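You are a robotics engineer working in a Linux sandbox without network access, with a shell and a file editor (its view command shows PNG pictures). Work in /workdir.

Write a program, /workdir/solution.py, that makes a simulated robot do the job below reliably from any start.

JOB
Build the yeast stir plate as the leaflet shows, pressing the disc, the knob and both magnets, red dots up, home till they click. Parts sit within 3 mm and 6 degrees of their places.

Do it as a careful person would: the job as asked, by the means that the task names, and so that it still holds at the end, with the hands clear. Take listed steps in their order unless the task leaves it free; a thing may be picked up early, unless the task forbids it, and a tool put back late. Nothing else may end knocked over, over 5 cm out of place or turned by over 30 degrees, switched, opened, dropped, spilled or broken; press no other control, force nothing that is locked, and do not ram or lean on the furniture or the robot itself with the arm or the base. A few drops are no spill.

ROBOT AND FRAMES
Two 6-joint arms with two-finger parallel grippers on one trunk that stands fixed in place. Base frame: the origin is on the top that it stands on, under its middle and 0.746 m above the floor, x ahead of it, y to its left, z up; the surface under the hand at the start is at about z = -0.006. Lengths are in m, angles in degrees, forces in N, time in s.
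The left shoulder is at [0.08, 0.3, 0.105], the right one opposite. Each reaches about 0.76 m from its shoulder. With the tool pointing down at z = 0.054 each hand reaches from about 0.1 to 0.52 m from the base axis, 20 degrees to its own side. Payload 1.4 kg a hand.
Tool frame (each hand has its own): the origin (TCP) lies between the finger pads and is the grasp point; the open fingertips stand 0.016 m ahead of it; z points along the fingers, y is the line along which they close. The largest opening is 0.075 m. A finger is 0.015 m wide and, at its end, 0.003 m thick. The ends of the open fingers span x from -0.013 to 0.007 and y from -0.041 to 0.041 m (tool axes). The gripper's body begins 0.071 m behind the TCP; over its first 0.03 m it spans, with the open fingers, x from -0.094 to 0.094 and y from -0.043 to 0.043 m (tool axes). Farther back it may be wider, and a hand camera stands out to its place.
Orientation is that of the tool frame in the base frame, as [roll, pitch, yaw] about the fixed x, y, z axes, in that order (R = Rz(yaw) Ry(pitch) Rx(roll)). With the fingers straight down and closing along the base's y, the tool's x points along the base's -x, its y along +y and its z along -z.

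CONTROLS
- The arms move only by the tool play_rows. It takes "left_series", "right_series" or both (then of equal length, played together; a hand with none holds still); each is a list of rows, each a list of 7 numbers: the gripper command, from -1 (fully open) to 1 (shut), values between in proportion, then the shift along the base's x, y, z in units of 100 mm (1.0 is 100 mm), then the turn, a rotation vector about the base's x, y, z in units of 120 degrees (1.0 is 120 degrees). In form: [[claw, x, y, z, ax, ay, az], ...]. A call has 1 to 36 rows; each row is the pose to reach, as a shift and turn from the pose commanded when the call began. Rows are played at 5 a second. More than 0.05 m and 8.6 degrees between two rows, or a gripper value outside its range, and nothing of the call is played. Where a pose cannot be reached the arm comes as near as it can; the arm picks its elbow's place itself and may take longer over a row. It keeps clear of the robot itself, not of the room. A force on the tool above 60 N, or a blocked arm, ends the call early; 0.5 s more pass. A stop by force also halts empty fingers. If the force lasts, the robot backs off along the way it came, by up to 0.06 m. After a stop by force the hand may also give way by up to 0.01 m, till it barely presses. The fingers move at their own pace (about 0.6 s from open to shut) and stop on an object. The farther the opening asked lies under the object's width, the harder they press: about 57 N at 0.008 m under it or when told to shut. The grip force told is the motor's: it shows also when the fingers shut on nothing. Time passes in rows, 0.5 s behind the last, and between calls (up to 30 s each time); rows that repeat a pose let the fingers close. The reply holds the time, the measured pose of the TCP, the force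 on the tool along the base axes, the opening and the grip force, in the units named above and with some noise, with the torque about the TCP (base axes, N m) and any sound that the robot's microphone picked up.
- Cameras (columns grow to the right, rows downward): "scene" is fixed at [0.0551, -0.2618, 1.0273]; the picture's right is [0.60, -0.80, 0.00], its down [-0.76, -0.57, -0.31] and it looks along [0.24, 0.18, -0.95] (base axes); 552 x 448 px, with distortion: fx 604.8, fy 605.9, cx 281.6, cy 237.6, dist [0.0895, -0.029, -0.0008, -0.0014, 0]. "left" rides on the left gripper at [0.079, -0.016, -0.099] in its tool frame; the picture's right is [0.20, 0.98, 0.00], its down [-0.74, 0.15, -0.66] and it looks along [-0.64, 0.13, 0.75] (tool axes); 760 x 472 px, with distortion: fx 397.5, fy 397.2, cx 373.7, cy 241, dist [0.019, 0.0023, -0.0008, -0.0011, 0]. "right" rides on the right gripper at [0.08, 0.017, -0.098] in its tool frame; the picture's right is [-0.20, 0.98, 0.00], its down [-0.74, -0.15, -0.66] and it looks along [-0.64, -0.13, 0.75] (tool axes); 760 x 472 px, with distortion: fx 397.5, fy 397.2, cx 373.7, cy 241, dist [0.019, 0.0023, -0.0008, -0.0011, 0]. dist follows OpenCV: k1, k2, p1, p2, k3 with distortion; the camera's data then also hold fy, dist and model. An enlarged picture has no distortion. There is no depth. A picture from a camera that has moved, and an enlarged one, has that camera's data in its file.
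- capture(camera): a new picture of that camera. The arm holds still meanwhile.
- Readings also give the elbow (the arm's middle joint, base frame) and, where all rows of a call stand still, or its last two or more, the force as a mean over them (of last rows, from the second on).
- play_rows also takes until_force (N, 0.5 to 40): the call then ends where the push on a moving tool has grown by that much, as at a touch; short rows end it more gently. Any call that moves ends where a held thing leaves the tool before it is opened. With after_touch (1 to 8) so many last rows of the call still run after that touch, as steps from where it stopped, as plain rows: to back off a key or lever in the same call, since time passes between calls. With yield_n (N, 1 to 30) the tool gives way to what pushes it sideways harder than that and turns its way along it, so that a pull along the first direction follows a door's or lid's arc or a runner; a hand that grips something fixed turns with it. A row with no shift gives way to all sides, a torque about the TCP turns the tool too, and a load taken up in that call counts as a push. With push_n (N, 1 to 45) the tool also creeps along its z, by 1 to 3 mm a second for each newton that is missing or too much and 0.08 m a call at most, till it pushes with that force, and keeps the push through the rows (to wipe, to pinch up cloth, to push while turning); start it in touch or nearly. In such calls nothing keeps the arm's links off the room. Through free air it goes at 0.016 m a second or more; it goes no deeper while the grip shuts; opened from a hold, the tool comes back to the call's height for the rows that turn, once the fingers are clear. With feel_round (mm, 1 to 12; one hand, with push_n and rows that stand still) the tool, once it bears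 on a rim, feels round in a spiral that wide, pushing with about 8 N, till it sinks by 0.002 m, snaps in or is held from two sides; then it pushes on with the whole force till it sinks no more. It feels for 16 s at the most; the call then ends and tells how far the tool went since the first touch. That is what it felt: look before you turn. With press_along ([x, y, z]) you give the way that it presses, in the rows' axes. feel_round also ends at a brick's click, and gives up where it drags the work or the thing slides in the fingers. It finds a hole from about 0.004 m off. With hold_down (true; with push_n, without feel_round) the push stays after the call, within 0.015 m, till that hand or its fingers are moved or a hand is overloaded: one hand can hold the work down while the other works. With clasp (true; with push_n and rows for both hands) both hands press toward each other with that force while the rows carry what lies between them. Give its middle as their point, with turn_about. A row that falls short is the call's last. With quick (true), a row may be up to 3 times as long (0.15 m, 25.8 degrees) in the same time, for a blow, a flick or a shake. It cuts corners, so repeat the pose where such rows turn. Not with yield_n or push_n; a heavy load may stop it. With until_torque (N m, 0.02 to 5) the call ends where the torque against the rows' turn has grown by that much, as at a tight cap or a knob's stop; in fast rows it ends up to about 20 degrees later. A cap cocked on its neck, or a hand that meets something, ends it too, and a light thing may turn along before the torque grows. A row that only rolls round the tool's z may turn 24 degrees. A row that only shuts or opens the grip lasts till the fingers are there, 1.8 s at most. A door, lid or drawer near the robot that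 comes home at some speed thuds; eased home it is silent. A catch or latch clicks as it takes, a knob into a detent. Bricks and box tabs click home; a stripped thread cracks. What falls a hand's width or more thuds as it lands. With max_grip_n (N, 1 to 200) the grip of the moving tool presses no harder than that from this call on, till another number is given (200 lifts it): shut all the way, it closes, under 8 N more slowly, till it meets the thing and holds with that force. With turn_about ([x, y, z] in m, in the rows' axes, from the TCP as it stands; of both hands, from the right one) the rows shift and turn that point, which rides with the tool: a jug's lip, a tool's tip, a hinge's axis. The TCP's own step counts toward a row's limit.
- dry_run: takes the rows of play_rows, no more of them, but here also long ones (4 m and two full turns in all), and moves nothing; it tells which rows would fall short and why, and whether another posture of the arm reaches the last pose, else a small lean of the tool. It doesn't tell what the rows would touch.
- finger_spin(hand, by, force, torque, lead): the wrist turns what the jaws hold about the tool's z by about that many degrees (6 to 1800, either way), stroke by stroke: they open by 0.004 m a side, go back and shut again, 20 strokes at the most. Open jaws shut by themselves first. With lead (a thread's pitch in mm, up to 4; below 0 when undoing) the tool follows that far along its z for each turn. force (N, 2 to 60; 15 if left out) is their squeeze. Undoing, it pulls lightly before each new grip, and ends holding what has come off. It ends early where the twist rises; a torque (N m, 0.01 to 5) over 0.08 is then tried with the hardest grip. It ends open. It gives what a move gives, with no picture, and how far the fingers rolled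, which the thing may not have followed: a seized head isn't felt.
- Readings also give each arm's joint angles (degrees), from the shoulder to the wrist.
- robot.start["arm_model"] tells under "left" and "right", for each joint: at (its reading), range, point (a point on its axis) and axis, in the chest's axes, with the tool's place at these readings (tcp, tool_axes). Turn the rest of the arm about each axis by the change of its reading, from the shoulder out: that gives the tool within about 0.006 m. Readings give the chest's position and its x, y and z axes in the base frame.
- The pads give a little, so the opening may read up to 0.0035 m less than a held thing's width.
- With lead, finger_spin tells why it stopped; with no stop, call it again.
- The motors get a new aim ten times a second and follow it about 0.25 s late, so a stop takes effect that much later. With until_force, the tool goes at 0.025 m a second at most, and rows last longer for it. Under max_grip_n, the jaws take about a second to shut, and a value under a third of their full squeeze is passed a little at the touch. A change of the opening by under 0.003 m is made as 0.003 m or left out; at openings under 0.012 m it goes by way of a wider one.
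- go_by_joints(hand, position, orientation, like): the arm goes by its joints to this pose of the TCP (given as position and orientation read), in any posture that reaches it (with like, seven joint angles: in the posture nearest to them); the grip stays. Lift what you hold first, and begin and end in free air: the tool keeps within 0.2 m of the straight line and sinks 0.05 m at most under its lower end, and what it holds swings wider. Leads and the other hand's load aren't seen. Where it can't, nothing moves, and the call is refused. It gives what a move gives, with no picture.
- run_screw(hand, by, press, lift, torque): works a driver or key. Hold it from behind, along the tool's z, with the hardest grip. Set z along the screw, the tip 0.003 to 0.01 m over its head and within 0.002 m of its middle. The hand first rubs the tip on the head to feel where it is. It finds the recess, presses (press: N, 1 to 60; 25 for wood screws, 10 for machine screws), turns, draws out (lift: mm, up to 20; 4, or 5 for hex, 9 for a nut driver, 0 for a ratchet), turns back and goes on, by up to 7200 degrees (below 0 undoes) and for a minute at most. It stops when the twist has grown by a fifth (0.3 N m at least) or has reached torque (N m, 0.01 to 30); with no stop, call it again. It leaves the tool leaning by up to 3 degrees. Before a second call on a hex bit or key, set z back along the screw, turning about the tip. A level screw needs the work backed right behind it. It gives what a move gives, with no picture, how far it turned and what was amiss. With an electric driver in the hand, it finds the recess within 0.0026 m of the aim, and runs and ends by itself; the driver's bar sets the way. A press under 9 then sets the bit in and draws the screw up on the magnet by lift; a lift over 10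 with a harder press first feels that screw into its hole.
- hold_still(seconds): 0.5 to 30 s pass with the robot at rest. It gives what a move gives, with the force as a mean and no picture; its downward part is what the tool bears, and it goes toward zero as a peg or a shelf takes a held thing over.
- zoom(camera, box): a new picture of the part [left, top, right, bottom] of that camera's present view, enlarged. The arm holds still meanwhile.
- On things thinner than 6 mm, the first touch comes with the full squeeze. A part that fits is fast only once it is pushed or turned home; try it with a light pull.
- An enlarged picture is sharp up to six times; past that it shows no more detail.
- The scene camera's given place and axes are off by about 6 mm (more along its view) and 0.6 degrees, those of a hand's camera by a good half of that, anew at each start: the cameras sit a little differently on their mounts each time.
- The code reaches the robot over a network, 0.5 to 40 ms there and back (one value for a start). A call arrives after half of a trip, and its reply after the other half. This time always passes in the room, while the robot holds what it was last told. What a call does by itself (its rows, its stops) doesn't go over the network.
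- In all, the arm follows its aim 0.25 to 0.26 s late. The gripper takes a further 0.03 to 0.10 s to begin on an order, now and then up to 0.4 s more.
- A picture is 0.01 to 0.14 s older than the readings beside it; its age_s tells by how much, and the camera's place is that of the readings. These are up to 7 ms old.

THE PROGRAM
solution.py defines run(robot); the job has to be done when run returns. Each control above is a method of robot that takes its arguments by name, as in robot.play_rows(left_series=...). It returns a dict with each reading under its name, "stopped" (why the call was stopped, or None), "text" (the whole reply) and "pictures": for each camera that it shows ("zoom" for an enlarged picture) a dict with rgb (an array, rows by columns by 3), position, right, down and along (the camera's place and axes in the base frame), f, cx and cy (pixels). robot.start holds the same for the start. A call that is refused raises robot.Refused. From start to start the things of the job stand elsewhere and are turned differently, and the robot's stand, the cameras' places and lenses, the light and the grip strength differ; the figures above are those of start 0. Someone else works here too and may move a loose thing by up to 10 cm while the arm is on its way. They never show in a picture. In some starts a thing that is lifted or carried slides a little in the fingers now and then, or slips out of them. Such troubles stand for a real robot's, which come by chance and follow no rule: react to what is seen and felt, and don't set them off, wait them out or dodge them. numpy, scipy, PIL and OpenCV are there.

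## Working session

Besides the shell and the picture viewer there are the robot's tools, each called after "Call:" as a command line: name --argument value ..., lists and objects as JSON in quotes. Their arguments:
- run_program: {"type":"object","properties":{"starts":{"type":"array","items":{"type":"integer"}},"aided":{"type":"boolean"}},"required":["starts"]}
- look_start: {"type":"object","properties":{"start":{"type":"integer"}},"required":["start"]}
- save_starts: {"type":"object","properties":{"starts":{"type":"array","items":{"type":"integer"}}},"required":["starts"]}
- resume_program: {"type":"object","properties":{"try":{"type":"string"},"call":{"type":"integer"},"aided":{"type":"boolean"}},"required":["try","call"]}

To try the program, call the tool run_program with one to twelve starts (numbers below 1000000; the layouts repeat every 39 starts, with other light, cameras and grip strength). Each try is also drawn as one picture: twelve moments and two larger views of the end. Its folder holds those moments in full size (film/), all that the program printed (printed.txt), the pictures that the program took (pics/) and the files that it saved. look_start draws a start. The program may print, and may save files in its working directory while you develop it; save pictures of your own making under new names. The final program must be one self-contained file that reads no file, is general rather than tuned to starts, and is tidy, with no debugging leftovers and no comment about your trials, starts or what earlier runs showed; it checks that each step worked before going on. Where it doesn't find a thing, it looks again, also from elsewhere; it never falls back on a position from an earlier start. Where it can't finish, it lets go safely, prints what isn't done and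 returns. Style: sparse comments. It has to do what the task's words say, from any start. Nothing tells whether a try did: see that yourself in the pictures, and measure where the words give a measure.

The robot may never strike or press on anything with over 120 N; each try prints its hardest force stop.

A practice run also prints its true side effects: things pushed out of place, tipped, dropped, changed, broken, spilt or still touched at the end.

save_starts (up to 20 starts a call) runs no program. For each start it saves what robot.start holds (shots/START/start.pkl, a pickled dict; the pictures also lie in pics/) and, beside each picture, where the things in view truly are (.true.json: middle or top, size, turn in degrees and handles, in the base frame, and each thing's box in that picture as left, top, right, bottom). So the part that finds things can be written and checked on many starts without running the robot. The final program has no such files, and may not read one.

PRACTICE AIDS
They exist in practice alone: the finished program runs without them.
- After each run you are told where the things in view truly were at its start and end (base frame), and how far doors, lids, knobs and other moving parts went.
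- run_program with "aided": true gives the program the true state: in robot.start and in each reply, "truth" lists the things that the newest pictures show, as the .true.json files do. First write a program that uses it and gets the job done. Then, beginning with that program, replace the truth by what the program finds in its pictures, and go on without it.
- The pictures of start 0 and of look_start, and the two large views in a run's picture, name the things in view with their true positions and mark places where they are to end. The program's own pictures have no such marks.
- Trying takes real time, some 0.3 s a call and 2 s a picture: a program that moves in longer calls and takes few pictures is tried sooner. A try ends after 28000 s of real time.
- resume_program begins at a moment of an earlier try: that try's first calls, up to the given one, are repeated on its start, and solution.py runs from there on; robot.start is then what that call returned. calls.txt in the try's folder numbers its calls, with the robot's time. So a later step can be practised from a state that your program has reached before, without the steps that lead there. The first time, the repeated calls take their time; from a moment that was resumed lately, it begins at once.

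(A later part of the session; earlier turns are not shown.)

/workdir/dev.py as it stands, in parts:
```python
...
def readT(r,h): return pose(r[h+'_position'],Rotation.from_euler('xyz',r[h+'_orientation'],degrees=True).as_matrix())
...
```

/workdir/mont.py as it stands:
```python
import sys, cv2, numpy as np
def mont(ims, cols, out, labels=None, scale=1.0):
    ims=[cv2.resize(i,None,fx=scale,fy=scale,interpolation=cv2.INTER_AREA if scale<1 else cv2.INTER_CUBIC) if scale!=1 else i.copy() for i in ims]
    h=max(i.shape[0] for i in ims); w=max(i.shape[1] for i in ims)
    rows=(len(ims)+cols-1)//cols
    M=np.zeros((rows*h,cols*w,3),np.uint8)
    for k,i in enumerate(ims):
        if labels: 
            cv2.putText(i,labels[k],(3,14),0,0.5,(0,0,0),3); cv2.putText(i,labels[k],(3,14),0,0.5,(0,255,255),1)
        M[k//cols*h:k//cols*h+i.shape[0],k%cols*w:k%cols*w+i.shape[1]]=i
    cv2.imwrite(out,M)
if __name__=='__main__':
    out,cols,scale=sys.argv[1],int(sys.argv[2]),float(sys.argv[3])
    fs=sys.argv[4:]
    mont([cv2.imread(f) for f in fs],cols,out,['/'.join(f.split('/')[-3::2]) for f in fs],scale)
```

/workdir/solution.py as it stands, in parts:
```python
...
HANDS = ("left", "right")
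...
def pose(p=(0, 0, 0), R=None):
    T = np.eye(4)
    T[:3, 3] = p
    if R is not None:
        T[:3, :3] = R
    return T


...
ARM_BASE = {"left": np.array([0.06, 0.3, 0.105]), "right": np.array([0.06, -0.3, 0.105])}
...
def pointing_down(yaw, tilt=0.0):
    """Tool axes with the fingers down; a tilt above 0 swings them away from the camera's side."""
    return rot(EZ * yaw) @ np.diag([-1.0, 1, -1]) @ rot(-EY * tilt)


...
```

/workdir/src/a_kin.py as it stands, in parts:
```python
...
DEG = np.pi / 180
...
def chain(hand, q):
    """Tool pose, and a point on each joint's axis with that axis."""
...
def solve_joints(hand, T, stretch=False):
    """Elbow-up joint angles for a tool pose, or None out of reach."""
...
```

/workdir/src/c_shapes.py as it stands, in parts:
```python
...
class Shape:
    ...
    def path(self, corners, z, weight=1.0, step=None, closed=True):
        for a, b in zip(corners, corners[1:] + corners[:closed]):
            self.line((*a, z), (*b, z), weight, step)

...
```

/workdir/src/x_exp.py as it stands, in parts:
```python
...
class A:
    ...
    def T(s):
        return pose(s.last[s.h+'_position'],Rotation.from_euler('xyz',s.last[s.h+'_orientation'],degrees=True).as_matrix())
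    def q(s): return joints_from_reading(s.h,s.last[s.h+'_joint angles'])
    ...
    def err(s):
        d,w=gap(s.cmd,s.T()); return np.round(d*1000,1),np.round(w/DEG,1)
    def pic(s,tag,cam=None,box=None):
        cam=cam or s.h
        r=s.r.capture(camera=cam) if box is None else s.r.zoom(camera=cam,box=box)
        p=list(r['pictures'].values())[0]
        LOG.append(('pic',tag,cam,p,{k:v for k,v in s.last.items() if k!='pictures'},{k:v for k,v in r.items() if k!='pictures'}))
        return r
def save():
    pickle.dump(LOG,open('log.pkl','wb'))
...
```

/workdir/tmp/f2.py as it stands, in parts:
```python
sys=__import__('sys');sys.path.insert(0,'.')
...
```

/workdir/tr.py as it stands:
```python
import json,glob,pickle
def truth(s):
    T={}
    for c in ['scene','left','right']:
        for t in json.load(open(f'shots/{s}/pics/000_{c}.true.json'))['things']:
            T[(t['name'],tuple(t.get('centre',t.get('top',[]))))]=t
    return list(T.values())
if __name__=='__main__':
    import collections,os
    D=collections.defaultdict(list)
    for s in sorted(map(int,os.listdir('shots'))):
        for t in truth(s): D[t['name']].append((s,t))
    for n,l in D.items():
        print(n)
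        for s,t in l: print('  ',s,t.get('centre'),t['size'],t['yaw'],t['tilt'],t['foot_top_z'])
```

View /workdir/tmp/a.png

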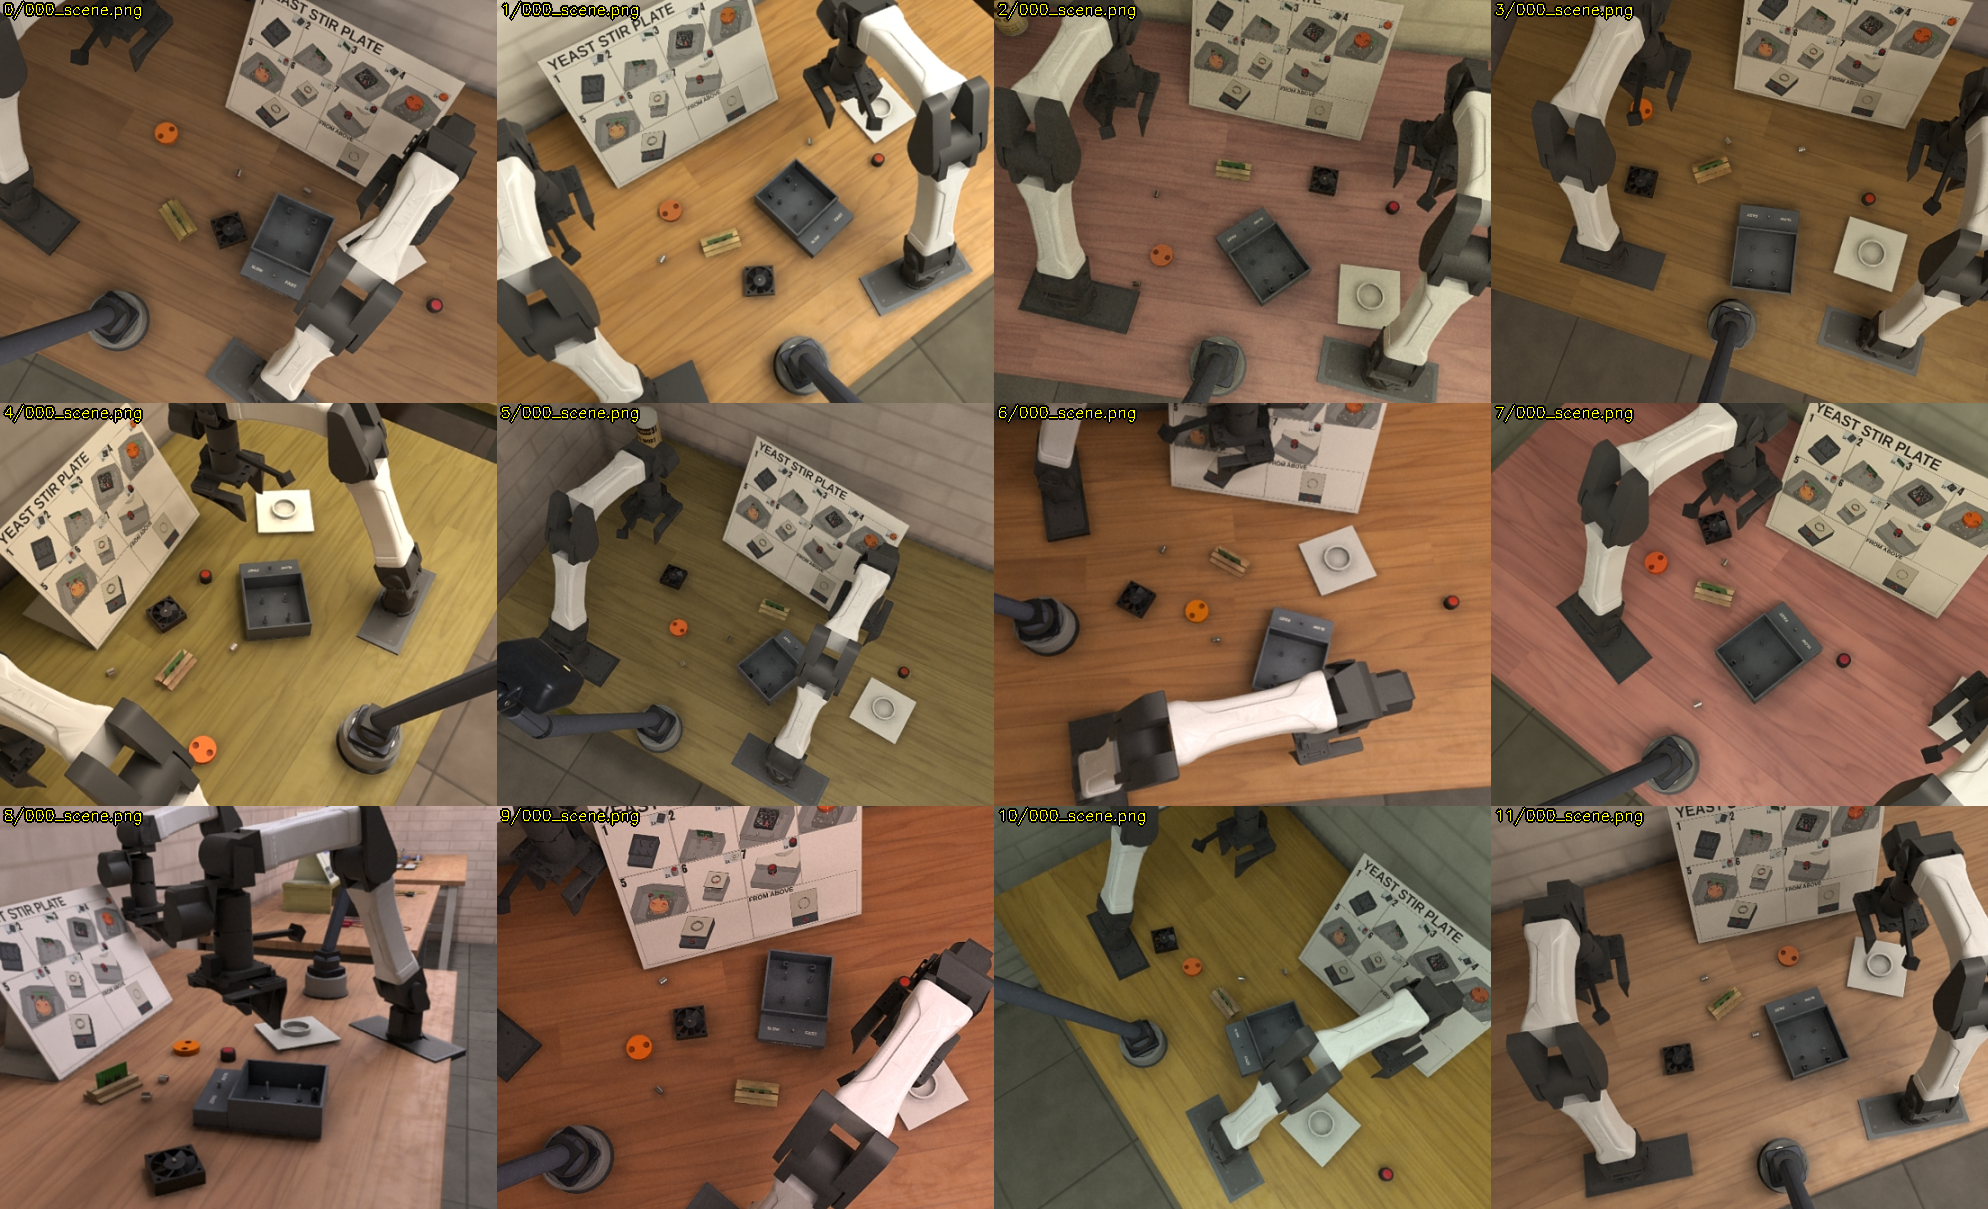

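```bash
cd /workdir && ls runs/001_start0/pics runs/007_start1/pics | head -40; ls runs/007_start1; cat runs/007_start1/printed.txt | tail -20; tail -5 runs/007_start1/calls.txt; python - <<'E'
import pickle
L=pickle.load(open('runs/007_start1/log.pkl','rb'))
m=[l for l in L if l[0]=='move'][-1]
print(m[3].keys()); print(m[3]['text'])
print(m[3].get('truth'))
p=[l for l in L if l[0]=='pic'][-1]
print(p[5])
E
```

```text
runs/001_start0/pics:
000_left.json
000_left.png
000_right.json
000_right.png
000_scene.json
000_scene.png
001_zoom.json
001_zoom.png
002_zoom.json
002_zoom.png
003_zoom.json
003_zoom.png
004_zoom.json
004_zoom.png
005_zoom.json
005_zoom.png
006_zoom.json
006_zoom.png
007_zoom.json
007_zoom.png
008_zoom.json
008_zoom.png
009_zoom.json
009_zoom.png
010_zoom.json
010_zoom.png
011_zoom.json
011_zoom.png
012_zoom.json
012_zoom.png
013_zoom.json
013_zoom.png
014_zoom.json
014_zoom.png

runs/007_start1/pics:
000_left.json
000_left.png
000_right.json
calls.txt
film
film.png
log.pkl
out.txt
pics
printed.txt
solution.py
159 142.5 s play_rows
160 142.5 s capture
161 143.4 s play_rows
162 144.8 s play_rows
163 145.9 s play_rows
dict_keys(['stopped', 'text', 'clock', 'left_position', 'left_orientation', 'left_force', 'left_torque', 'left_grip_width', 'left_grip_force', 'left_joint angles', 'left_elbow', 'right_position', 'right_orientation', 'right_force', 'right_torque', 'right_grip_width', 'right_grip_force', 'right_joint angles', 'right_elbow', "right joints allow a turn about the tool's z of", 'chest position', 'chest axes', 'truth'])
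clock: 145.9
left_position: [0.3963, 0.2966, 0.1161]
left_orientation: [-179.7, -1.6, 180.0]
left_force: [1.0, 0.1, 0.1]
left_torque: [0.02, 0.05, -0.02]
left_grip_width: 0.0749
left_grip_force: 0.0
left_joint angles: [0.4, 25.9, 0.0, 75.0, 80.7, 89.7, 0.4]
left_elbow: [0.1949, 0.299, 0.3428]
right_position: [0.3382, -0.1767, 0.1104]
right_orientation: [-177.5, -1.6, 158.6]
right_force: [4.0, 2.5, 1.5]
right_torque: [0.03, 0.05, 0.02]
right_grip_width: 0.0259
right_grip_force: 0.1
right_joint angles: [19.0, 16.8, 0.0, 88.9, 77.1, 90.9, 40.4]
right_elbow: [0.151, -0.2691, 0.3579]
right joints allow a turn about the tool's z of: [70.0, -170.0]
chest position: [-0.0, 0.0001, 0.1051]
chest axes: [[1.0, 0.0, 0.0], [0.0, 1.0, 0.0], [0.0, 0.0, 1.0]]
[{'name': 'stir plate case', 'centre': [0.284, -0.153, 0.017], 'size': [0.128, 0.178, 0.05], 'yaw': -71.0, 'tilt': 0, 'foot_top_z': [-0.008, 0.042]}, {'name': 'speed board', 'centre': [0.296, 0.041, 0.016], 'size': [0.056, 0.006, 0.036], 'yaw': -96.0, 'tilt': 0, 'foot_top_z': [-0.002, 0.034]}, {'name': 'fan', 'centre': [0.184, 0.002, 0.004], 'size': [0.06, 0.06, 0.024], 'yaw': -22.0, 'tilt': 0, 'foot_top_z': [-0.008, 0.016]}, {'name': 'stir plate top', 'centre': [0.434, -0.43, 0.002], 'size': [0.128, 0.128, 0.02], 'yaw': 99.0, 'tilt': 0, 'foot_top_z': [-0.008, 0.012]}, {'name': 'magnet disc', 'centre': [0.408, 0.11, -0.002], 'size': [0.048, 0.048, 0.012], 'yaw': 103.0, 'tilt': 0, 'foot_top_z': [-0.008, 0.004]}, {'name': 'magnet', 'centre': [0.429, -0.246, -0.002], 'size': [0.012, 0.012, 0.015], 'yaw': 72.0, 'tilt': 90, 'foot_top_z': [-0.008, 0.004]}, {'name': 'magnet', 'centre': [0.316, 0.168, -0.002], 'size': [0.012, 0.012, 0.015], 'yaw': -145.0, 'tilt': 90, 'foot_top_z': [-0.008, 0.004]}, {'name': 'speed knob', 'centre': [0.32, -0.362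, 0.002], 'size': [0.028, 0.028, 0.019], 'yaw': 84.0, 'tilt': 0, 'foot_top_z': [-0.008, 0.011]}, {'name': 'slotted block', 'centre': [0.296, 0.041, 0.0], 'size': [0.08, 0.044, 0.016], 'yaw': -96.0, 'tilt': 0, 'foot_top_z': [-0.008, 0.008]}, {'name': 'leaflet', 'centre': [0.633, -0.005, 0.128], 'size': [0.43, 0.197, 0.272], 'yaw': -82.0, 'tilt': 0, 'foot_top_z': [-0.008, 0.264]}, {'name': 'dried wort tub', 'centre': [0.605, 0.632, 0.072], 'size': [0.07, 0.066, 0.161], 'yaw': -84.0, 'tilt': 0, 'foot_top_z': [-0.008, 0.153]}]
{'stopped': None, 'text': 'taken', 'taken': '', 'truth': [{'name': 'stir plate case', 'centre': [0.284, -0.153, 0.017], 'size': [0.128, 0.178, 0.05], 'yaw': -71.0, 'tilt': 0, 'foot_top_z': [-0.008, 0.042]}, {'name': 'speed board', 'centre': [0.296, 0.041, 0.016], 'size': [0.056, 0.006, 0.036], 'yaw': -96.0, 'tilt': 0, 'foot_top_z': [-0.002, 0.034]}, {'name': 'fan', 'centre': [0.184, 0.002, 0.004], 'size': [0.06, 0.06, 0.024], 'yaw': -22.0, 'tilt': 0, 'foot_top_z': [-0.008, 0.016]}, {'name': 'stir plate top', 'centre': [0.434, -0.43, 0.002], 'size': [0.128, 0.128, 0.02], 'yaw': 99.0, 'tilt': 0, 'foot_top_z': [-0.008, 0.012]}, {'name': 'magnet disc', 'centre': [0.408, 0.11, -0.002], 'size': [0.048, 0.048, 0.012], 'yaw': 103.0, 'tilt': 0, 'foot_top_z': [-0.008, 0.004]}, {'name': 'magnet', 'centre': [0.429, -0.246, -0.002], 'size': [0.012, 0.012, 0.015], 'yaw': 72.0, 'tilt': 90, 'foot_top_z': [-0.008, 0.004]}, {'name': 'magnet', 'centre': [0.316, 0.168, -0.002], 'size': [0.012, 0.012, 0.015], 'yaw': -145.0, 'tilt': 90, 'foot_top_z': [-0.008, 0.004]}, {'name': 'speed knob', 'centre': [0.32, -0.362, 0.002], 'size': [0.028, 0.028, 0.019], 'yaw': 84.0, 'tilt': 0, 'foot_top_z': [-0.008, 0.011]}, {'name': 'slotted block', 'centre': [0.296, 0.041, 0.0], 'size': [0.08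, 0.044, 0.016], 'yaw': -96.0, 'tilt': 0, 'foot_top_z': [-0.008, 0.008]}, {'name': 'leaflet', 'centre': [0.633, -0.005, 0.128], 'size': [0.43, 0.197, 0.272], 'yaw': -82.0, 'tilt': 0, 'foot_top_z': [-0.008, 0.264]}, {'name': 'dried wort tub', 'centre': [0.605, 0.632, 0.072], 'size': [0.07, 0.066, 0.161], 'yaw': -84.0, 'tilt': 0, 'foot_top_z': [-0.008, 0.153]}]}
```

```bash
cd /workdir && python mont.py tmp/a.png 4 0.8 runs/001_start0/pics/00[1-8]_zoom.png; ls runs/005_start0/pics/*.png | wc -l; python mont.py tmp/b.png 3 0.8 $(ls runs/005_start0/pics/*_{left,right}.png | head -9)
```

```text
59
```

View /workdir/tmp/a.png

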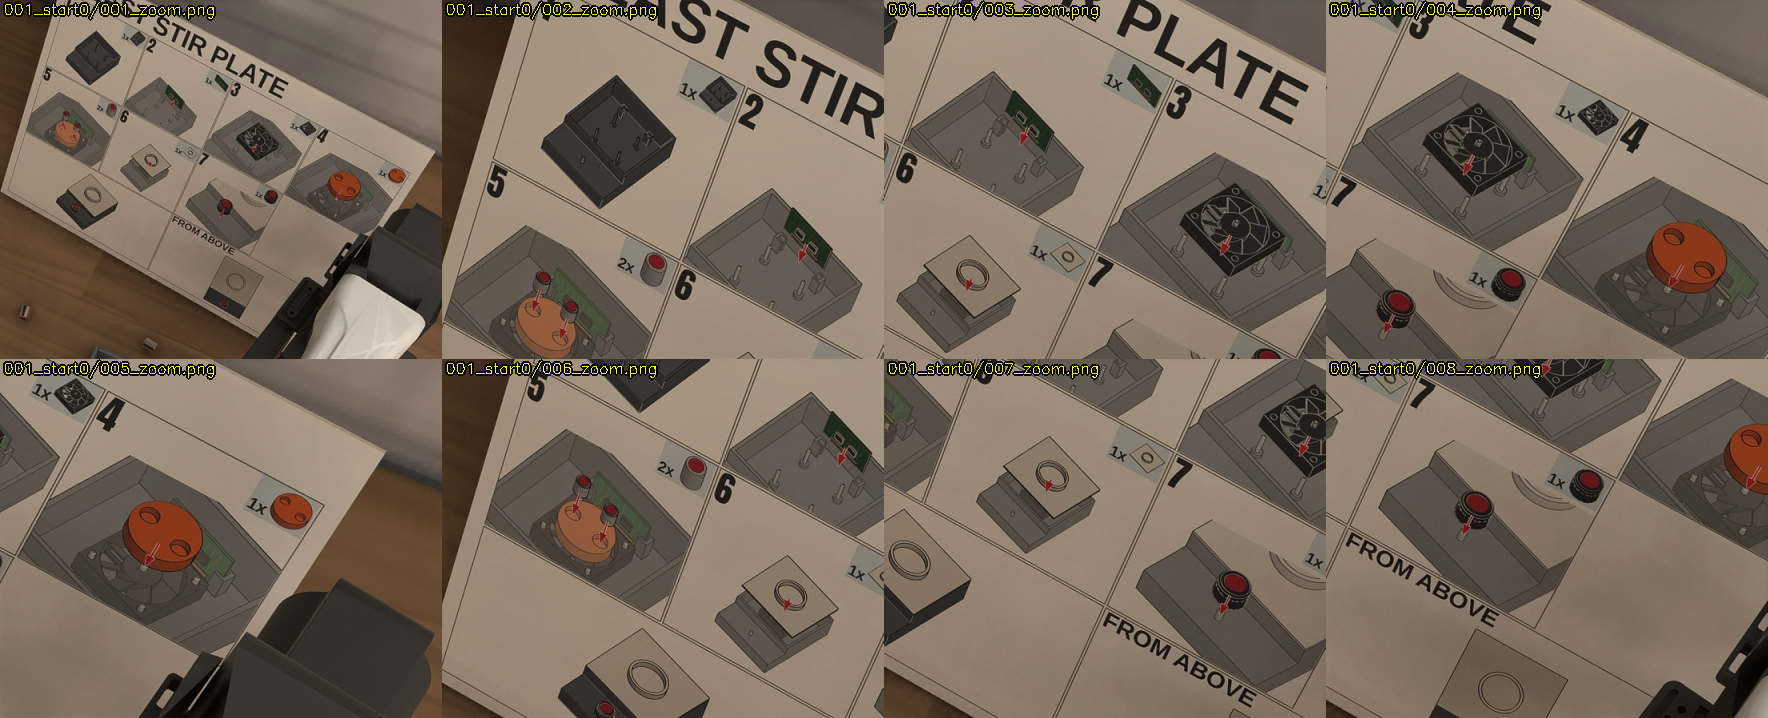

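View /workdir/tmp/b.png

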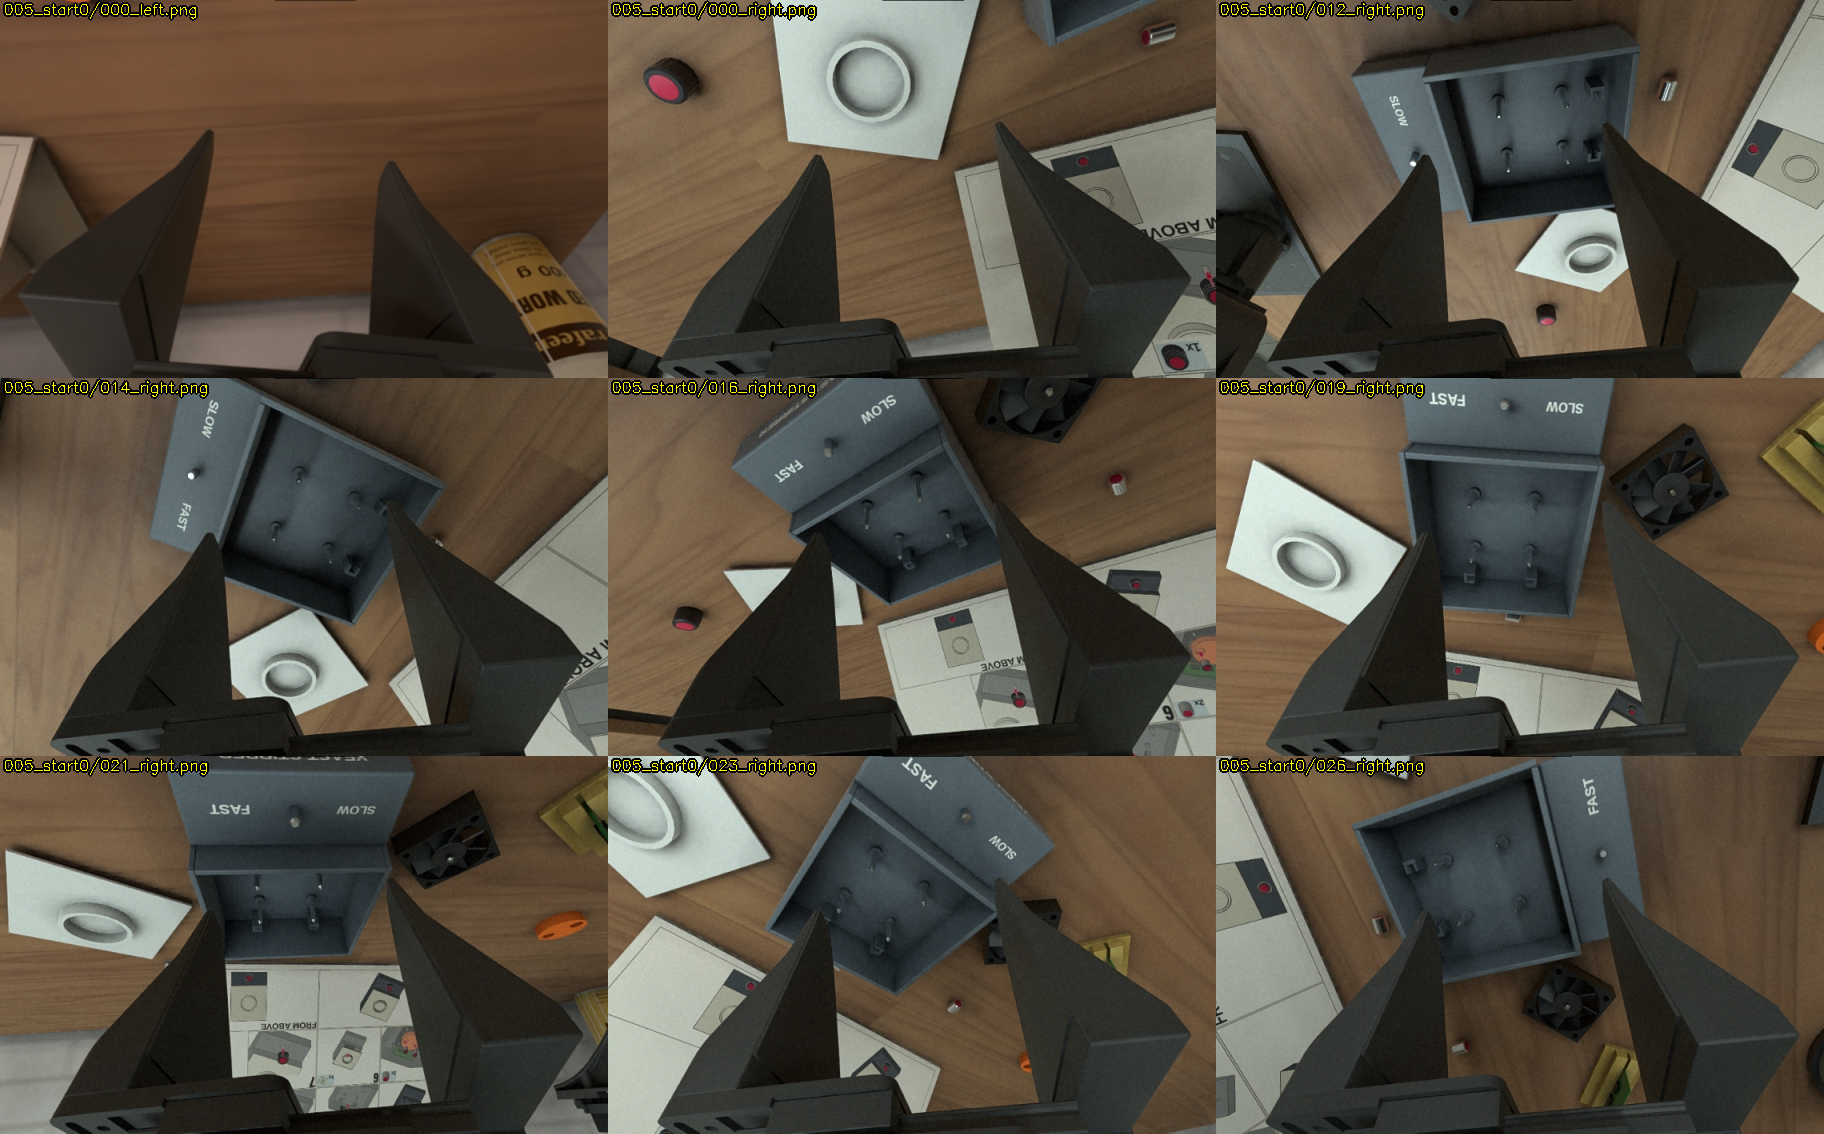

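```bash
cd /workdir && cat > tmp/k1.py <<'E'
import sys; sys.path.insert(0,'/workdir')
from dev import *
L=pickle.load(open('runs/007_start1/log.pkl','rb'))
D=[];Tq=[];Fz=[]
for l in L:
    if l[0]!='move': continue
    h=l[1];r=l[3]
    qc=solve_joints(h,l[2]);T=readT(r,h);q=solve_joints(h,T)
    if qc is None or q is None: continue
    _,P,A=chain(h,q)
    J=np.vstack([np.cross(A,T[:3,3]-P).T,A.T])
    w=np.r_[r[h+'_force'],r[h+'_torque']]
    D.append(q-qc);Tq.append(J.T@w);Fz.append(w)
D=np.array(D);Tq=np.array(Tq)
for i in range(0,45): print(D[i]/DEG,Tq[i],Fz[i][:3])
ok=np.abs(D).max(1)<5*DEG
for j in range(6): print(j,np.polyfit(D[ok,j],Tq[ok,j],1),np.corrcoef(D[ok,j],Tq[ok,j])[0,1])
E
python tmp/k1.py
```

```text
[-0.14  0.49 -0.28  0.06 -0.16 -0.24] [-0.27 -0.03 -0.14 -0.09  0.19  0.04] [ 0.8 -0.5  0.2]
[-0.1  -0.18  0.37 -0.27  0.19  0.1 ] [-0.09 -0.07  0.24  0.23  0.06  0.01] [-0.8 -0.9  0. ]
[-0.    0.34 -0.19  0.2   0.24  0.14] [-0.01 -0.11 -0.42 -0.28  0.07 -0.04] [1.1 0.4 0.5]
[-0.65  0.11  0.06 -0.14 -0.5  -0.52] [-0.3  -0.15 -0.43 -0.25  0.28 -0.1 ] [ 1.7 -0.8  0.7]
[-0.31  0.03  0.28 -0.16  0.11 -0.56] [ 0.07  0.12  0.58  0.39  0.02 -0.04] [-1.4 -1.  -0.5]
[-0.26 -0.06 -0.3   0.42  0.14 -0.51] [ 0.06 -0.06 -0.37 -0.25 -0.01 -0.01] [0.8 0.9 0.1]
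[-0.25 -0.05 -0.01  0.12  0.14 -0.5 ] [ 0.02 -0.13 -0.18  0.   -0.02  0.01] [0.1 0.2 0.7]
[-0.1  -0.02 -0.4   0.39  0.17 -0.35] [-0.04 -0.65 -0.67  0.05  0.02 -0.03] [ 0.3 -0.1  3. ]
[-0.13 -0.35 -1.02  1.3   0.08 -0.37] [-0.13 -1.08 -1.24  0.   -0.02 -0.01] [0.9 0.1 5. ]
[-0.11 -0.85 -1.93  2.71  0.08 -0.36] [-0.33 -2.2  -2.59 -0.01  0.    0.01] [ 2.1  0.2 10.3]
[-0.16 -0.01  0.6  -0.3   0.16 -0.41] [-0.06 -0.15 -0.91 -0.66  0.06  0.02] [2.3 1.7 0.6]
[ 0.04  0.21 -0.08  0.08 -0.31 -0.17] [-0.   -0.08 -0.13 -0.03 -0.01 -0.03] [ 0.2 -0.1  0.4]
[-0.26  0.19 -0.12  0.08 -0.2  -0.27] [ 0.22 -0.33 -0.58 -0.16 -0.18  0.06] [-0.5  1.1  1.6]
[-0.12  0.07 -0.25  0.34 -0.19 -0.23] [ 0.2  -0.04 -0.24 -0.14 -0.13 -0.01] [0.  1.  0.2]
[-0.16 -0.15 -0.87  1.17 -0.2  -0.27] [ 0.1  -0.99 -1.46 -0.28 -0.03  0.08] [-0.3  0.7  4.8]
[-0.02 -0.45 -1.6   2.21 -0.19 -0.23] [ 0.03 -1.62 -2.21 -0.24 -0.1   0.09] [-0.5  0.   8.3]
[ 0.09 -1.18 -2.46  3.51 -0.09 -0.07] [ 0.2  -2.73 -3.4   0.1  -0.1  -0.01] [-2.3 -1.  15.3]
[-0.13  0.1   0.17  0.12 -0.19 -0.2 ] [-0.07  0.26  0.25 -0.09  0.05 -0.02] [ 0.7  0.1 -1.4]
[-0.74 -0.31  0.08 -0.2  -0.86 -0.66] [-0.02 -0.13 -0.47 -0.25  0.04 -0.03] [1.  0.5 0.9]
[-0.59 -1.08 -0.41  0.78 -0.52 -0.58] [ 0.22 -0.28 -0.44  0.05 -0.1   0.01] [-1.7  0.   2.2]
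[-0.46 -1.36 -1.68  2.5  -0.48 -0.49] [ 0.06 -0.12 -0.38 -0.26 -0.06  0.08] [0.3 1.  0.3]
[-0.46 -1.71 -2.5   3.65 -0.48 -0.49] [ 0.2  -0.13 -0.36 -0.15 -0.12  0.05] [-0.6  1.   0.7]
[-0.46 -2.08 -3.31  4.83 -0.48 -0.49] [ 0.01 -0.33 -0.67 -0.24  0.06  0.  ] [0.3 0.2 1.7]
[-0.46 -2.71 -4.5   6.66 -0.48 -0.49] [ 0.09 -0.23 -0.52 -0.22 -0.02  0.01] [0.1 0.6 1.1]
[-0.52 -0.46 -4.69  4.81 -0.55 -0.61] [-0.21  0.2   0.55  0.29  0.1  -0.04] [ 0.2 -1.1 -1.1]
[-0.22 -0.47 -4.56  5.06  0.1  -0.3 ] [ 0.37  0.38  1.47  0.78  0.09 -0.22] [-3.4 -1.3 -2.7]
[-0.07 -1.69 -4.37  5.9   0.14 -0.05] [-0.04 -0.18 -0.22  0.03  0.02  0.01] [ 0.  -0.2  1. ]
[-0.11 -1.83 -4.05  5.91  0.09 -0.09] [-0.19 -0.11 -0.42 -0.23  0.15  0.06] [1.3 0.  0.5]
[-0.23 -1.94 -3.99  5.86  0.12 -0.11] [ 0.12 -0.06 -0.23 -0.14 -0.12  0.04] [0.1 1.  0.2]
[-0.14 -1.89 -3.9   5.63  0.15 -0.13] [ 0.09 -0.05  0.    0.1  -0.07 -0.01] [-0.5  0.2  0.5]
[-0.2  -2.06 -3.87  5.95  0.1  -0.18] [ 0.1  -0.04  0.07  0.15 -0.07 -0.04] [-0.6  0.   0.5]
[-0.33 -0.01 -4.61  4.87  0.15 -0.3 ] [-0.08  0.16  0.29  0.06  0.13 -0.  ] [ 0.  -0.5 -0.9]
[-0.41 -0.46 -4.81  5.2   0.15 -0.37] [-0.04  0.05 -0.07 -0.09  0.01  0.04] [ 0.5  0.1 -0.1]
[-0.51 -1.97 -3.88  5.87  0.09 -0.68] [ 0.05 -0.11 -0.06  0.17 -0.07 -0.  ] [-0.4  0.1  1.1]
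[-0.28 -2.32 -3.74  6.    0.16 -0.44] [-0.13  0.06  0.06  0.08  0.15 -0.01] [ 0.  -0.9  0.1]
[-0.36 -2.2  -3.72  6.    0.1  -0.56] [ 0.1  -0.14 -0.04  0.15 -0.07 -0.02] [-0.6  0.3  1. ]
[-0.36 -2.33 -3.62  5.93  0.07 -0.53] [ 0.08 -0.18 -0.11  0.22 -0.11 -0.  ] [-0.6  0.2  1.6]
[-0.43 -2.37 -3.79  6.16  0.08 -0.6 ] [-0.07 -0.13 -0.2   0.07 -0.    0.04] [ 0.1 -0.2  1.1]
[ 0.17 -0.27 -4.54  4.97  0.09 -0.06] [ 0.29  0.09  0.42  0.17 -0.05 -0.07] [-1.1  0.9 -0.9]
[-0.06 -1.24 -4.09  5.06  0.12  0.01] [ 0.1   0.05  0.53  0.25  0.27 -0.12] [-1.8 -0.6 -0.8]
[-0.19 -2.66 -3.28  5.82  0.08 -0.08] [ 0.01  0.02 -0.2  -0.14 -0.04  0.05] [ 0.9  0.4 -0.1]
[-0.3  -2.95 -3.31  6.21  0.1  -0.02] [ 0.12 -0.05  0.26  0.31 -0.04 -0.02] [-1.2  0.2  0.8]
[-0.39 -3.07 -3.08  6.04  0.08 -0.08] [ 0.02 -0.15 -0.26  0.07 -0.21  0.07] [0.4 0.5 1.3]
[-0.3  -3.02 -3.07  6.07  0.13 -0.14] [ 0.06 -0.09 -0.09  0.09 -0.1   0.03] [0.  0.4 0.8]
[-0.32 -3.2  -2.82  6.06  0.05 -0.18] [-0.1  -0.1  -0.2   0.   -0.    0.01] [ 0.3 -0.5  0.7]
0 [10.35  0.04] 0.21047404483052665
1 [-2.55 -0.17] -0.049899376877817654
2 [-8.88 -0.57] -0.26236777177593856
3 [ 2.26 -0.13] 0.18269553686897844
4 [1.39 0.01] 0.04744786442769089
5 [ 0.08 -0.  ] 0.004930447214794358
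```

```bash
cd /workdir && cat > tmp/k2.py <<'E'
import sys; sys.path.insert(0,'/workdir')
from dev import *
import tr
for s in range(20):
    r=pickle.load(open(f'shots/{s}/start.pkl','rb'))
    p=r['pictures']['scene']
    print(s,r['left_position'],r['left_orientation'],r['right_position'],r['right_orientation'],np.array(p['position']),round(p['f']),p['rgb'].shape[:2],[ (t['centre'][:2]) for t in tr.truth(s) if 'tub' in t['name']])
print(r['arm_model']['left'])
L=pickle.load(open('runs/005_start0/log.pkl','rb'))
for l in L[:6]:
    if l[0]=='pic': print({k:(v if k!='rgb' else v.mean((0,1))) for k,v in l[3].items()})
E
python tmp/k2.py
```

```text
0 [0.3947, 0.2975, 0.1161] [-180.0, -2.0, 180.0] [0.3969, -0.2972, 0.1231] [179.8, -2.0, -179.9] [ 0.06 -0.26  1.03] 605 (448, 552) [[0.578, 0.565]]
1 [0.3964, 0.2967, 0.1161] [-179.8, -1.6, 180.0] [0.396, -0.2967, 0.1233] [179.7, -2.0, 180.0] [-0.02  0.11  1.01] 538 (448, 552) [[0.605, 0.632]]
2 [0.3979, 0.2967, 0.107] [-179.7, -1.2, 179.9] [0.3974, -0.2968, 0.1211] [179.8, -1.8, -179.9] [-0.04 -0.06  0.95] 526 (448, 552) []
3 [0.3977, 0.2967, 0.1126] [-179.8, -1.2, 179.9] [0.3976, -0.2962, 0.1192] [179.5, -1.8, 180.0] [ 0.09 -0.    1.02] 499 (448, 552) []
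4 [0.3977, 0.297, 0.1136] [-179.9, -1.3, -180.0] [0.3979, -0.2962, 0.1193] [179.5, -1.8, 179.9] [0.02 0.39 0.94] 618 (448, 552) []
5 [0.3974, 0.2975, 0.1135] [-180.0, -1.3, -179.9] [0.3972, -0.2972, 0.1202] [179.9, -1.8, 179.9] [-0.2  -0.37  1.33] 618 (448, 552) [[0.717, 0.506]]
6 [0.3879, 0.2203, 0.1196] [180.0, -1.2, -180.0] [0.3978, -0.2969, 0.1193] [179.7, -1.7, 180.0] [ 0.33 -0.36  0.97] 559 (448, 552) []
7 [0.3962, 0.2965, 0.1112] [-179.7, -1.6, 179.9] [0.3979, -0.2978, 0.119] [179.8, -1.7, -179.2] [ 0.08 -0.13  1.06] 586 (448, 552) []
8 [0.3978, 0.2972, 0.1233] [-179.9, -1.3, 180.0] [0.2986, -0.2429, 0.1255] [179.9, -1.3, 179.9] [0.87 0.97 0.43] 618 (448, 552) []
9 [0.3051, 0.298, 0.1168] [-180.0, -1.1, 179.7] [0.3984, -0.297, 0.1197] [179.7, -1.7, -179.6] [ 0.12 -0.26  0.98] 618 (448, 552) []
10 [0.3965, 0.2969, 0.1139] [-179.9, -1.5, 180.0] [0.3975, -0.2972, 0.1207] [179.9, -1.7, 179.9] [ 0.04 -0.41  1.03] 494 (448, 552) [[0.597, 0.592]]
11 [0.3976, 0.2968, 0.1139] [-179.7, -1.2, -180.0] [0.3971, -0.2968, 0.1213] [179.8, -1.9, 179.9] [0.05 0.06 0.99] 493 (448, 552) [[0.622, 0.62]]
12 [0.3966, 0.2965, 0.114] [-179.8, -1.5, 179.9] [0.3972, -0.2968, 0.1209] [179.7, -1.8, -179.8] [-0.12 -0.04  1.4 ] 618 (448, 552) [[0.578, 0.643]]
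13 [0.3881, 0.2206, 0.1242] [179.9, -1.2, 180.0] [0.3975, -0.2975, 0.1191] [179.9, -1.8, 179.9] [ 0.48 -0.25  1.06] 482 (448, 552) []
14 [0.3977, 0.2971, 0.1072] [-179.9, -1.3, 179.9] [0.3967, -0.297, 0.1236] [179.7, -1.9, 180.0] [0.06 0.03 1.06] 478 (448, 552) [[0.797, 0.409]]
15 [0.3973, 0.2966, 0.1133] [-179.8, -1.3, 179.9] [0.3977, -0.2972, 0.1197] [179.8, -1.7, 179.9] [-0.04  0.    1.04] 618 (448, 552) [[0.73, 0.543]]
16 [0.3981, 0.2966, 0.1133] [-179.6, -1.1, 180.0] [0.3976, -0.2965, 0.1204] [179.6, -1.9, -179.7] [0.07 0.02 1.06] 563 (448, 552) [[0.687, 0.532]]
17 [0.3968, 0.2971, 0.1058] [-179.8, -1.3, -180.0] [0.3976, -0.297, 0.1218] [179.8, -1.1, 180.0] [-0.2   0.28  0.88] 582 (448, 552) [[0.594, 0.618]]
18 [0.3882, 0.2206, 0.1151] [180.0, -1.2, -179.9] [0.3958, -0.2972, 0.122] [179.8, -2.1, -180.0] [ 0.39 -0.2   1.03] 618 (448, 552) []
19 [0.3952, 0.2971, 0.1211] [-179.8, -1.8, 180.0] [0.3993, -0.2969, 0.126] [179.8, -1.2, -179.9] [-0.   -0.17  1.06] 584 (448, 552) [[0.552, 0.667]]
{'at': [0.37, 25.87, 0.0, 73.96, 81.98, 89.82, 0.37], 'range': [[-148.0, 173.0], [-88.0, 118.0], [0.0, 0.0], [2.0, 175.0], [-88.0, 88.0], [2.0, 178.0], [-118.0, 118.0]], 'point': [[0.06, 0.3, -0.0409], [0.08, 0.2998, 0.0], [0.08, 0.2998, 0.0], [0.1952, 0.2991, 0.2376], [0.4469, 0.2975, 0.2548], [0.484, 0.2973, 0.1796], [0.4434, 0.2974, 0.1456]], 'axis': [[0.0, 0.0, -1.0], [0.0064, 1.0, 0.0], [0.0, 0.0, 0.0], [0.0064, 1.0, 0.0], [0.0064, 1.0, 0.0], [0.9995, -0.0064, -0.0317], [0.0317, 0.0029, 0.9995]], 'slides': [False, False, False, False, False, False, False], 'tcp': [0.3952, 0.297, 0.0161], 'tool_axes': [[-0.9995, -0.0001, 0.0317], [-0.0002, 1.0, -0.0029], [-0.0317, -0.0029, -0.9995]]}
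{'position': array([ 0.06, -0.26,  1.03]), 'right': array([ 0.6, -0.8,  0. ]), 'down': array([-0.76, -0.57, -0.31]), 'along': array([ 0.24,  0.18, -0.95]), 'f': 1968.8, 'cx': 135.2, 'cy': 86.2, 'age_s': 0.088, 'rgb': array([102.88,  84.66,  69.36])}
{'position': array([ 0.06, -0.26,  1.03]), 'right': array([ 0.6, -0.8,  0. ]), 'down': array([-0.76, -0.57, -0.31]), 'along': array([ 0.24,  0.18, -0.95]), 'f': 3647.5, 'cx': 765.6, 'cy': 180.4, 'age_s': 0.108, 'rgb': array([112.35,  83.07,  54.6 ])}
{'position': array([ 0.06, -0.26,  1.03]), 'right': array([ 0.6, -0.8,  0. ]), 'down': array([-0.76, -0.57, -0.31]), 'along': array([ 0.24,  0.18, -0.95]), 'f': 3633.1, 'cx': 411.7, 'cy': 85.2, 'age_s': 0.118, 'rgb': array([88.74, 70.14, 54.52])}
{'position': array([ 0.06, -0.26,  1.03]), 'right': array([ 0.6, -0.8,  0. ]), 'down': array([-0.76, -0.57, -0.31]), 'along': array([ 0.24,  0.18, -0.95]), 'f': 2587.5, 'cx': -358.5, 'cy': 14.9, 'age_s': 0.128, 'rgb': array([155.15, 128.78, 105.45])}
```

```bash
cd /workdir && cat > tmp/e6.py <<'E'
def run(robot):
    arms={h:A(robot,h) for h in HANDS}
    for h,a in arms.items():
        s=1 if h=='left' else -1
        az=a.q()[0]
        for az in (az,s*50*DEG):
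            T=pose([*(ARM_BASE[h][:2]+0.18*np.array([np.cos(az),np.sin(az)])),0.135],pointing_down(az))
            a.go(T,hold=1)
        print(np.degrees(a.q()).round(),a.err(),[l[:200] for l in a.last['text'].split('\n') if not l.startswith(('left','right','chest','clock'))])
    a=arms['right']
    a.pic('scene','scene')
    H,W=robot.start['pictures']['scene']['rgb'].shape[:2]
    for j in range(3):
        for i in range(3):
            a.pic('tile','scene',[W*i*0.325,H*j*0.325,W*(i*0.325+0.35),H*(j*0.325+0.35)])
    save()
E
cat src/[a-e]_*.py src/x_exp.py tmp/e6.py > solution.py; df -h /workdir | tail -1
```

```text
/dev/vda        252G  2.2G   80G   3% /
```

Call:
run_program --starts '[0,5,6,8]' --aided true

```text
start 0: the program ran to its end; ended at 8 s after 14 calls; force stops 0; side effects: none; picture: runs/008_start0/film.png
truly, at the start (base frame, m): stir plate case middle [0.297, -0.174, 0.019], turned -79.0 degrees; speed board middle [0.218, 0.037, 0.018], turned -109.0 degrees; fan middle [0.259, -0.06, 0.006], turned -34.0 degrees; stir plate top middle [0.401, -0.325, 0.004], turned -22.0 degrees; magnet disc middle [0.35, 0.171, 0.0], turned 162.0 degrees; magnet middle [0.419, -0.136, 0.0], turned 3.0 degrees; magnet middle [0.368, -0.002, 0.0], turned -71.0 degrees; speed knob middle [0.372, -0.46, 0.004], turned 28.0 degrees; leaflet middle [0.576, -0.078, 0.118], turned -86.0 degrees; dried wort tub middle [0.578, 0.565, 0.064], turned -83.0 degrees; slotted block middle [0.218, 0.037, 0.002], turned -109.0 degrees
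truly, at the end (base frame, m): stir plate case middle [0.297, -0.174, 0.019], turned -79.0 degrees; speed board middle [0.218, 0.037, 0.018], turned -109.0 degrees; fan middle [0.259, -0.06, 0.006], turned -34.0 degrees; stir plate top middle [0.401, -0.325, 0.004], turned -22.0 degrees; magnet disc middle [0.35, 0.171, 0.0], turned 162.0 degrees; magnet middle [0.419, -0.136, 0.0], turned 3.0 degrees; magnet middle [0.368, -0.002, 0.0], turned -71.0 degrees; speed knob middle [0.372, -0.46, 0.004], turned 28.0 degrees; slotted block middle [0.218, 0.037, 0.002], turned -109.0 degrees; dried wort tub middle [0.578, 0.565, 0.064], turned -83.0 degrees
[ 50. -10.  22.  78.  -0.  -0.] (array([ 1.2,  0. , -1.4]), array([-0.1,  0.2,  0.1])) []
[-50. -11.  22.  79.   0.   0.] (array([-2.1,  1.1, -0.1]), array([ 0.1,  0.3, -0.1])) []

start 5: the program ran to its end; ended at 8 s after 14 calls; force stops 0; side effects: none; picture: runs/008_start5/film.png
truly, at the start (base frame, m): stir plate case middle [0.28, -0.171, 0.022], turned 71.0 degrees; speed board middle [0.422, -0.084, 0.021], turned -84.0 degrees; fan middle [0.371, 0.203, 0.01], turned 97.0 degrees; stir plate top middle [0.312, -0.447, 0.008], turned -92.0 degrees; magnet disc middle [0.248, 0.108, 0.004], turned -104.0 degrees; magnet middle [0.288, -0.022, 0.004], turned 86.0 degrees; magnet middle [0.169, 0.044, 0.004], turned 148.0 degrees; speed knob middle [0.426, -0.453, 0.007], turned -99.0 degrees; slotted block middle [0.422, -0.084, 0.006], turned -84.0 degrees; leaflet middle [0.611, -0.081, 0.137], turned -98.0 degrees; dried wort tub middle [0.717, 0.506, 0.07], turned -92.0 degrees
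truly, at the end (base frame, m): stir plate case middle [0.28, -0.171, 0.022], turned 71.0 degrees; speed board middle [0.422, -0.084, 0.021], turned -84.0 degrees; fan middle [0.371, 0.203, 0.01], turned 97.0 degrees; stir plate top middle [0.312, -0.447, 0.008], turned -92.0 degrees; magnet disc middle [0.248, 0.108, 0.004], turned -104.0 degrees; magnet middle [0.288, -0.022, 0.004], turned 86.0 degrees; magnet middle [0.169, 0.044, 0.004], turned 148.0 degrees; speed knob middle [0.426, -0.453, 0.007], turned -99.0 degrees
[ 50. -11.  22.  78.  -0.   0.] (array([-0.1,  0.5,  0.3]), array([ 0.2, -0.2, -0.2])) []
[-50. -11.  22.  79.   0.   0.] (array([-0. ,  0.4,  0. ]), array([-0.1,  0. , -0.1])) []

start 6: the program ran to its end; ended at 8 s after 14 calls; force stops 0; side effects: none; picture: runs/008_start6/film.png
truly, at the start (base frame, m): stir plate case middle [0.452, -0.162, 0.014], turned 152.0 degrees; speed board middle [0.374, 0.064, 0.014], turned -43.0 degrees; fan middle [0.173, 0.022, 0.002], turned -131.0 degrees; stir plate top middle [0.59, 0.017, 0.0], turned 98.0 degrees; magnet disc middle [0.287, -0.029, -0.004], turned 35.0 degrees; magnet middle [0.243, 0.12, -0.004], turned 143.0 degrees; magnet middle [0.314, -0.094, -0.004], turned 87.0 degrees; speed knob middle [0.784, -0.123, 0.0], turned -27.0 degrees; leaflet middle [0.51, 0.273, 0.118], turned -22.0 degrees; slotted block middle [0.374, 0.064, -0.002], turned -43.0 degrees
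truly, at the end (base frame, m): stir plate case middle [0.452, -0.162, 0.014], turned 152.0 degrees; speed board middle [0.374, 0.064, 0.014], turned -43.0 degrees; fan middle [0.173, 0.022, 0.002], turned -131.0 degrees; stir plate top middle [0.59, 0.017, 0.0], turned 98.0 degrees; magnet disc middle [0.287, -0.029, -0.004], turned 35.0 degrees; magnet middle [0.243, 0.12, -0.004], turned 143.0 degrees; magnet middle [0.314, -0.094, -0.004], turned 87.0 degrees; speed knob middle [0.784, -0.123, 0.0], turned -27.0 degrees; leaflet middle [0.509, 0.28, 0.118], turned -24.0 degrees; dried wort tub middle [-0.128, 0.451, 0.065], turned -11.0 degrees; slotted block middle [0.374, 0.064, -0.002], turned -43.0 degrees
STOP stopped in row 9 (left hand): the arm was blocked; the commanded pose is now the measured one
[ 28. -11.  22.  80.  -0.   0.] (array([ 38.5, -55.7,   1.5]), array([ -0.4,   0.6, -22.7])) ['the left forearm leant on something, up to 52 N', 'hardest press of base, trunk or arm so far: 48 N', 'stops so far: 1', 'stopped in row 9 (left hand): the arm was blocked; the commanded pose is now the measured one']
[-50. -11.  22.  78.   0.   0.] (array([0.9, 0.4, 0.1]), array([-0.4,  0. ,  0.4])) ['the left forearm leant on something, up to 9 N', 'hardest press of base, trunk or arm so far: 48 N', 'stops so far: 1']

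start 8: the program ran to its end; ended at 7 s after 14 calls; force stops 0; side effects: none; picture: runs/008_start8/film.png
truly, at the start (base frame, m): stir plate case middle [0.441, 0.363, 0.022], turned 45.0 degrees; speed board middle [0.606, 0.175, 0.021], turned -164.0 degrees; fan middle [0.624, 0.427, 0.008], turned -103.0 degrees; stir plate top middle [0.223, 0.167, 0.006], turned 166.0 degrees; magnet disc middle [0.437, 0.106, 0.002], turned -130.0 degrees; magnet middle [0.574, 0.231, 0.002], turned 53.0 degrees; magnet middle [0.526, 0.191, 0.002], turned -139.0 degrees; speed knob middle [0.392, 0.182, 0.006], turned -151.0 degrees; slotted block middle [0.606, 0.175, 0.004], turned -164.0 degrees; leaflet middle [0.558, -0.108, 0.128], turned -143.0 degrees
truly, at the end (base frame, m): stir plate case middle [0.441, 0.363, 0.022], turned 45.0 degrees; speed board middle [0.606, 0.175, 0.021], turned -164.0 degrees; fan middle [0.624, 0.427, 0.008], turned -103.0 degrees; stir plate top middle [0.223, 0.167, 0.006], turned 166.0 degrees; magnet disc middle [0.437, 0.106, 0.002], turned -130.0 degrees; magnet middle [0.574, 0.231, 0.002], turned 53.0 degrees; magnet middle [0.526, 0.191, 0.002], turned -139.0 degrees; speed knob middle [0.392, 0.182, 0.006], turned -151.0 degrees; leaflet middle [0.558, -0.108, 0.128], turned -143.0 degrees
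[ 50. -11.  22.  79.  -0.   0.] (array([-0.4,  0.1,  0.1]), array([ 0.1, -0.1,  0. ])) []
STOP stopped in row 7 (right hand): the arm was blocked; the commanded pose is now the measured one
[-28. -11.  22.  79.   0.  -0.] (array([40.9, 52.3,  0.1]), array([-0.3,  0.3, 21.8])) ['the right forearm leant on something, up to 25 N', 'stops so far: 1', 'stopped in row 7 (right hand): the arm was blocked; the commanded pose is now the measured one']
```

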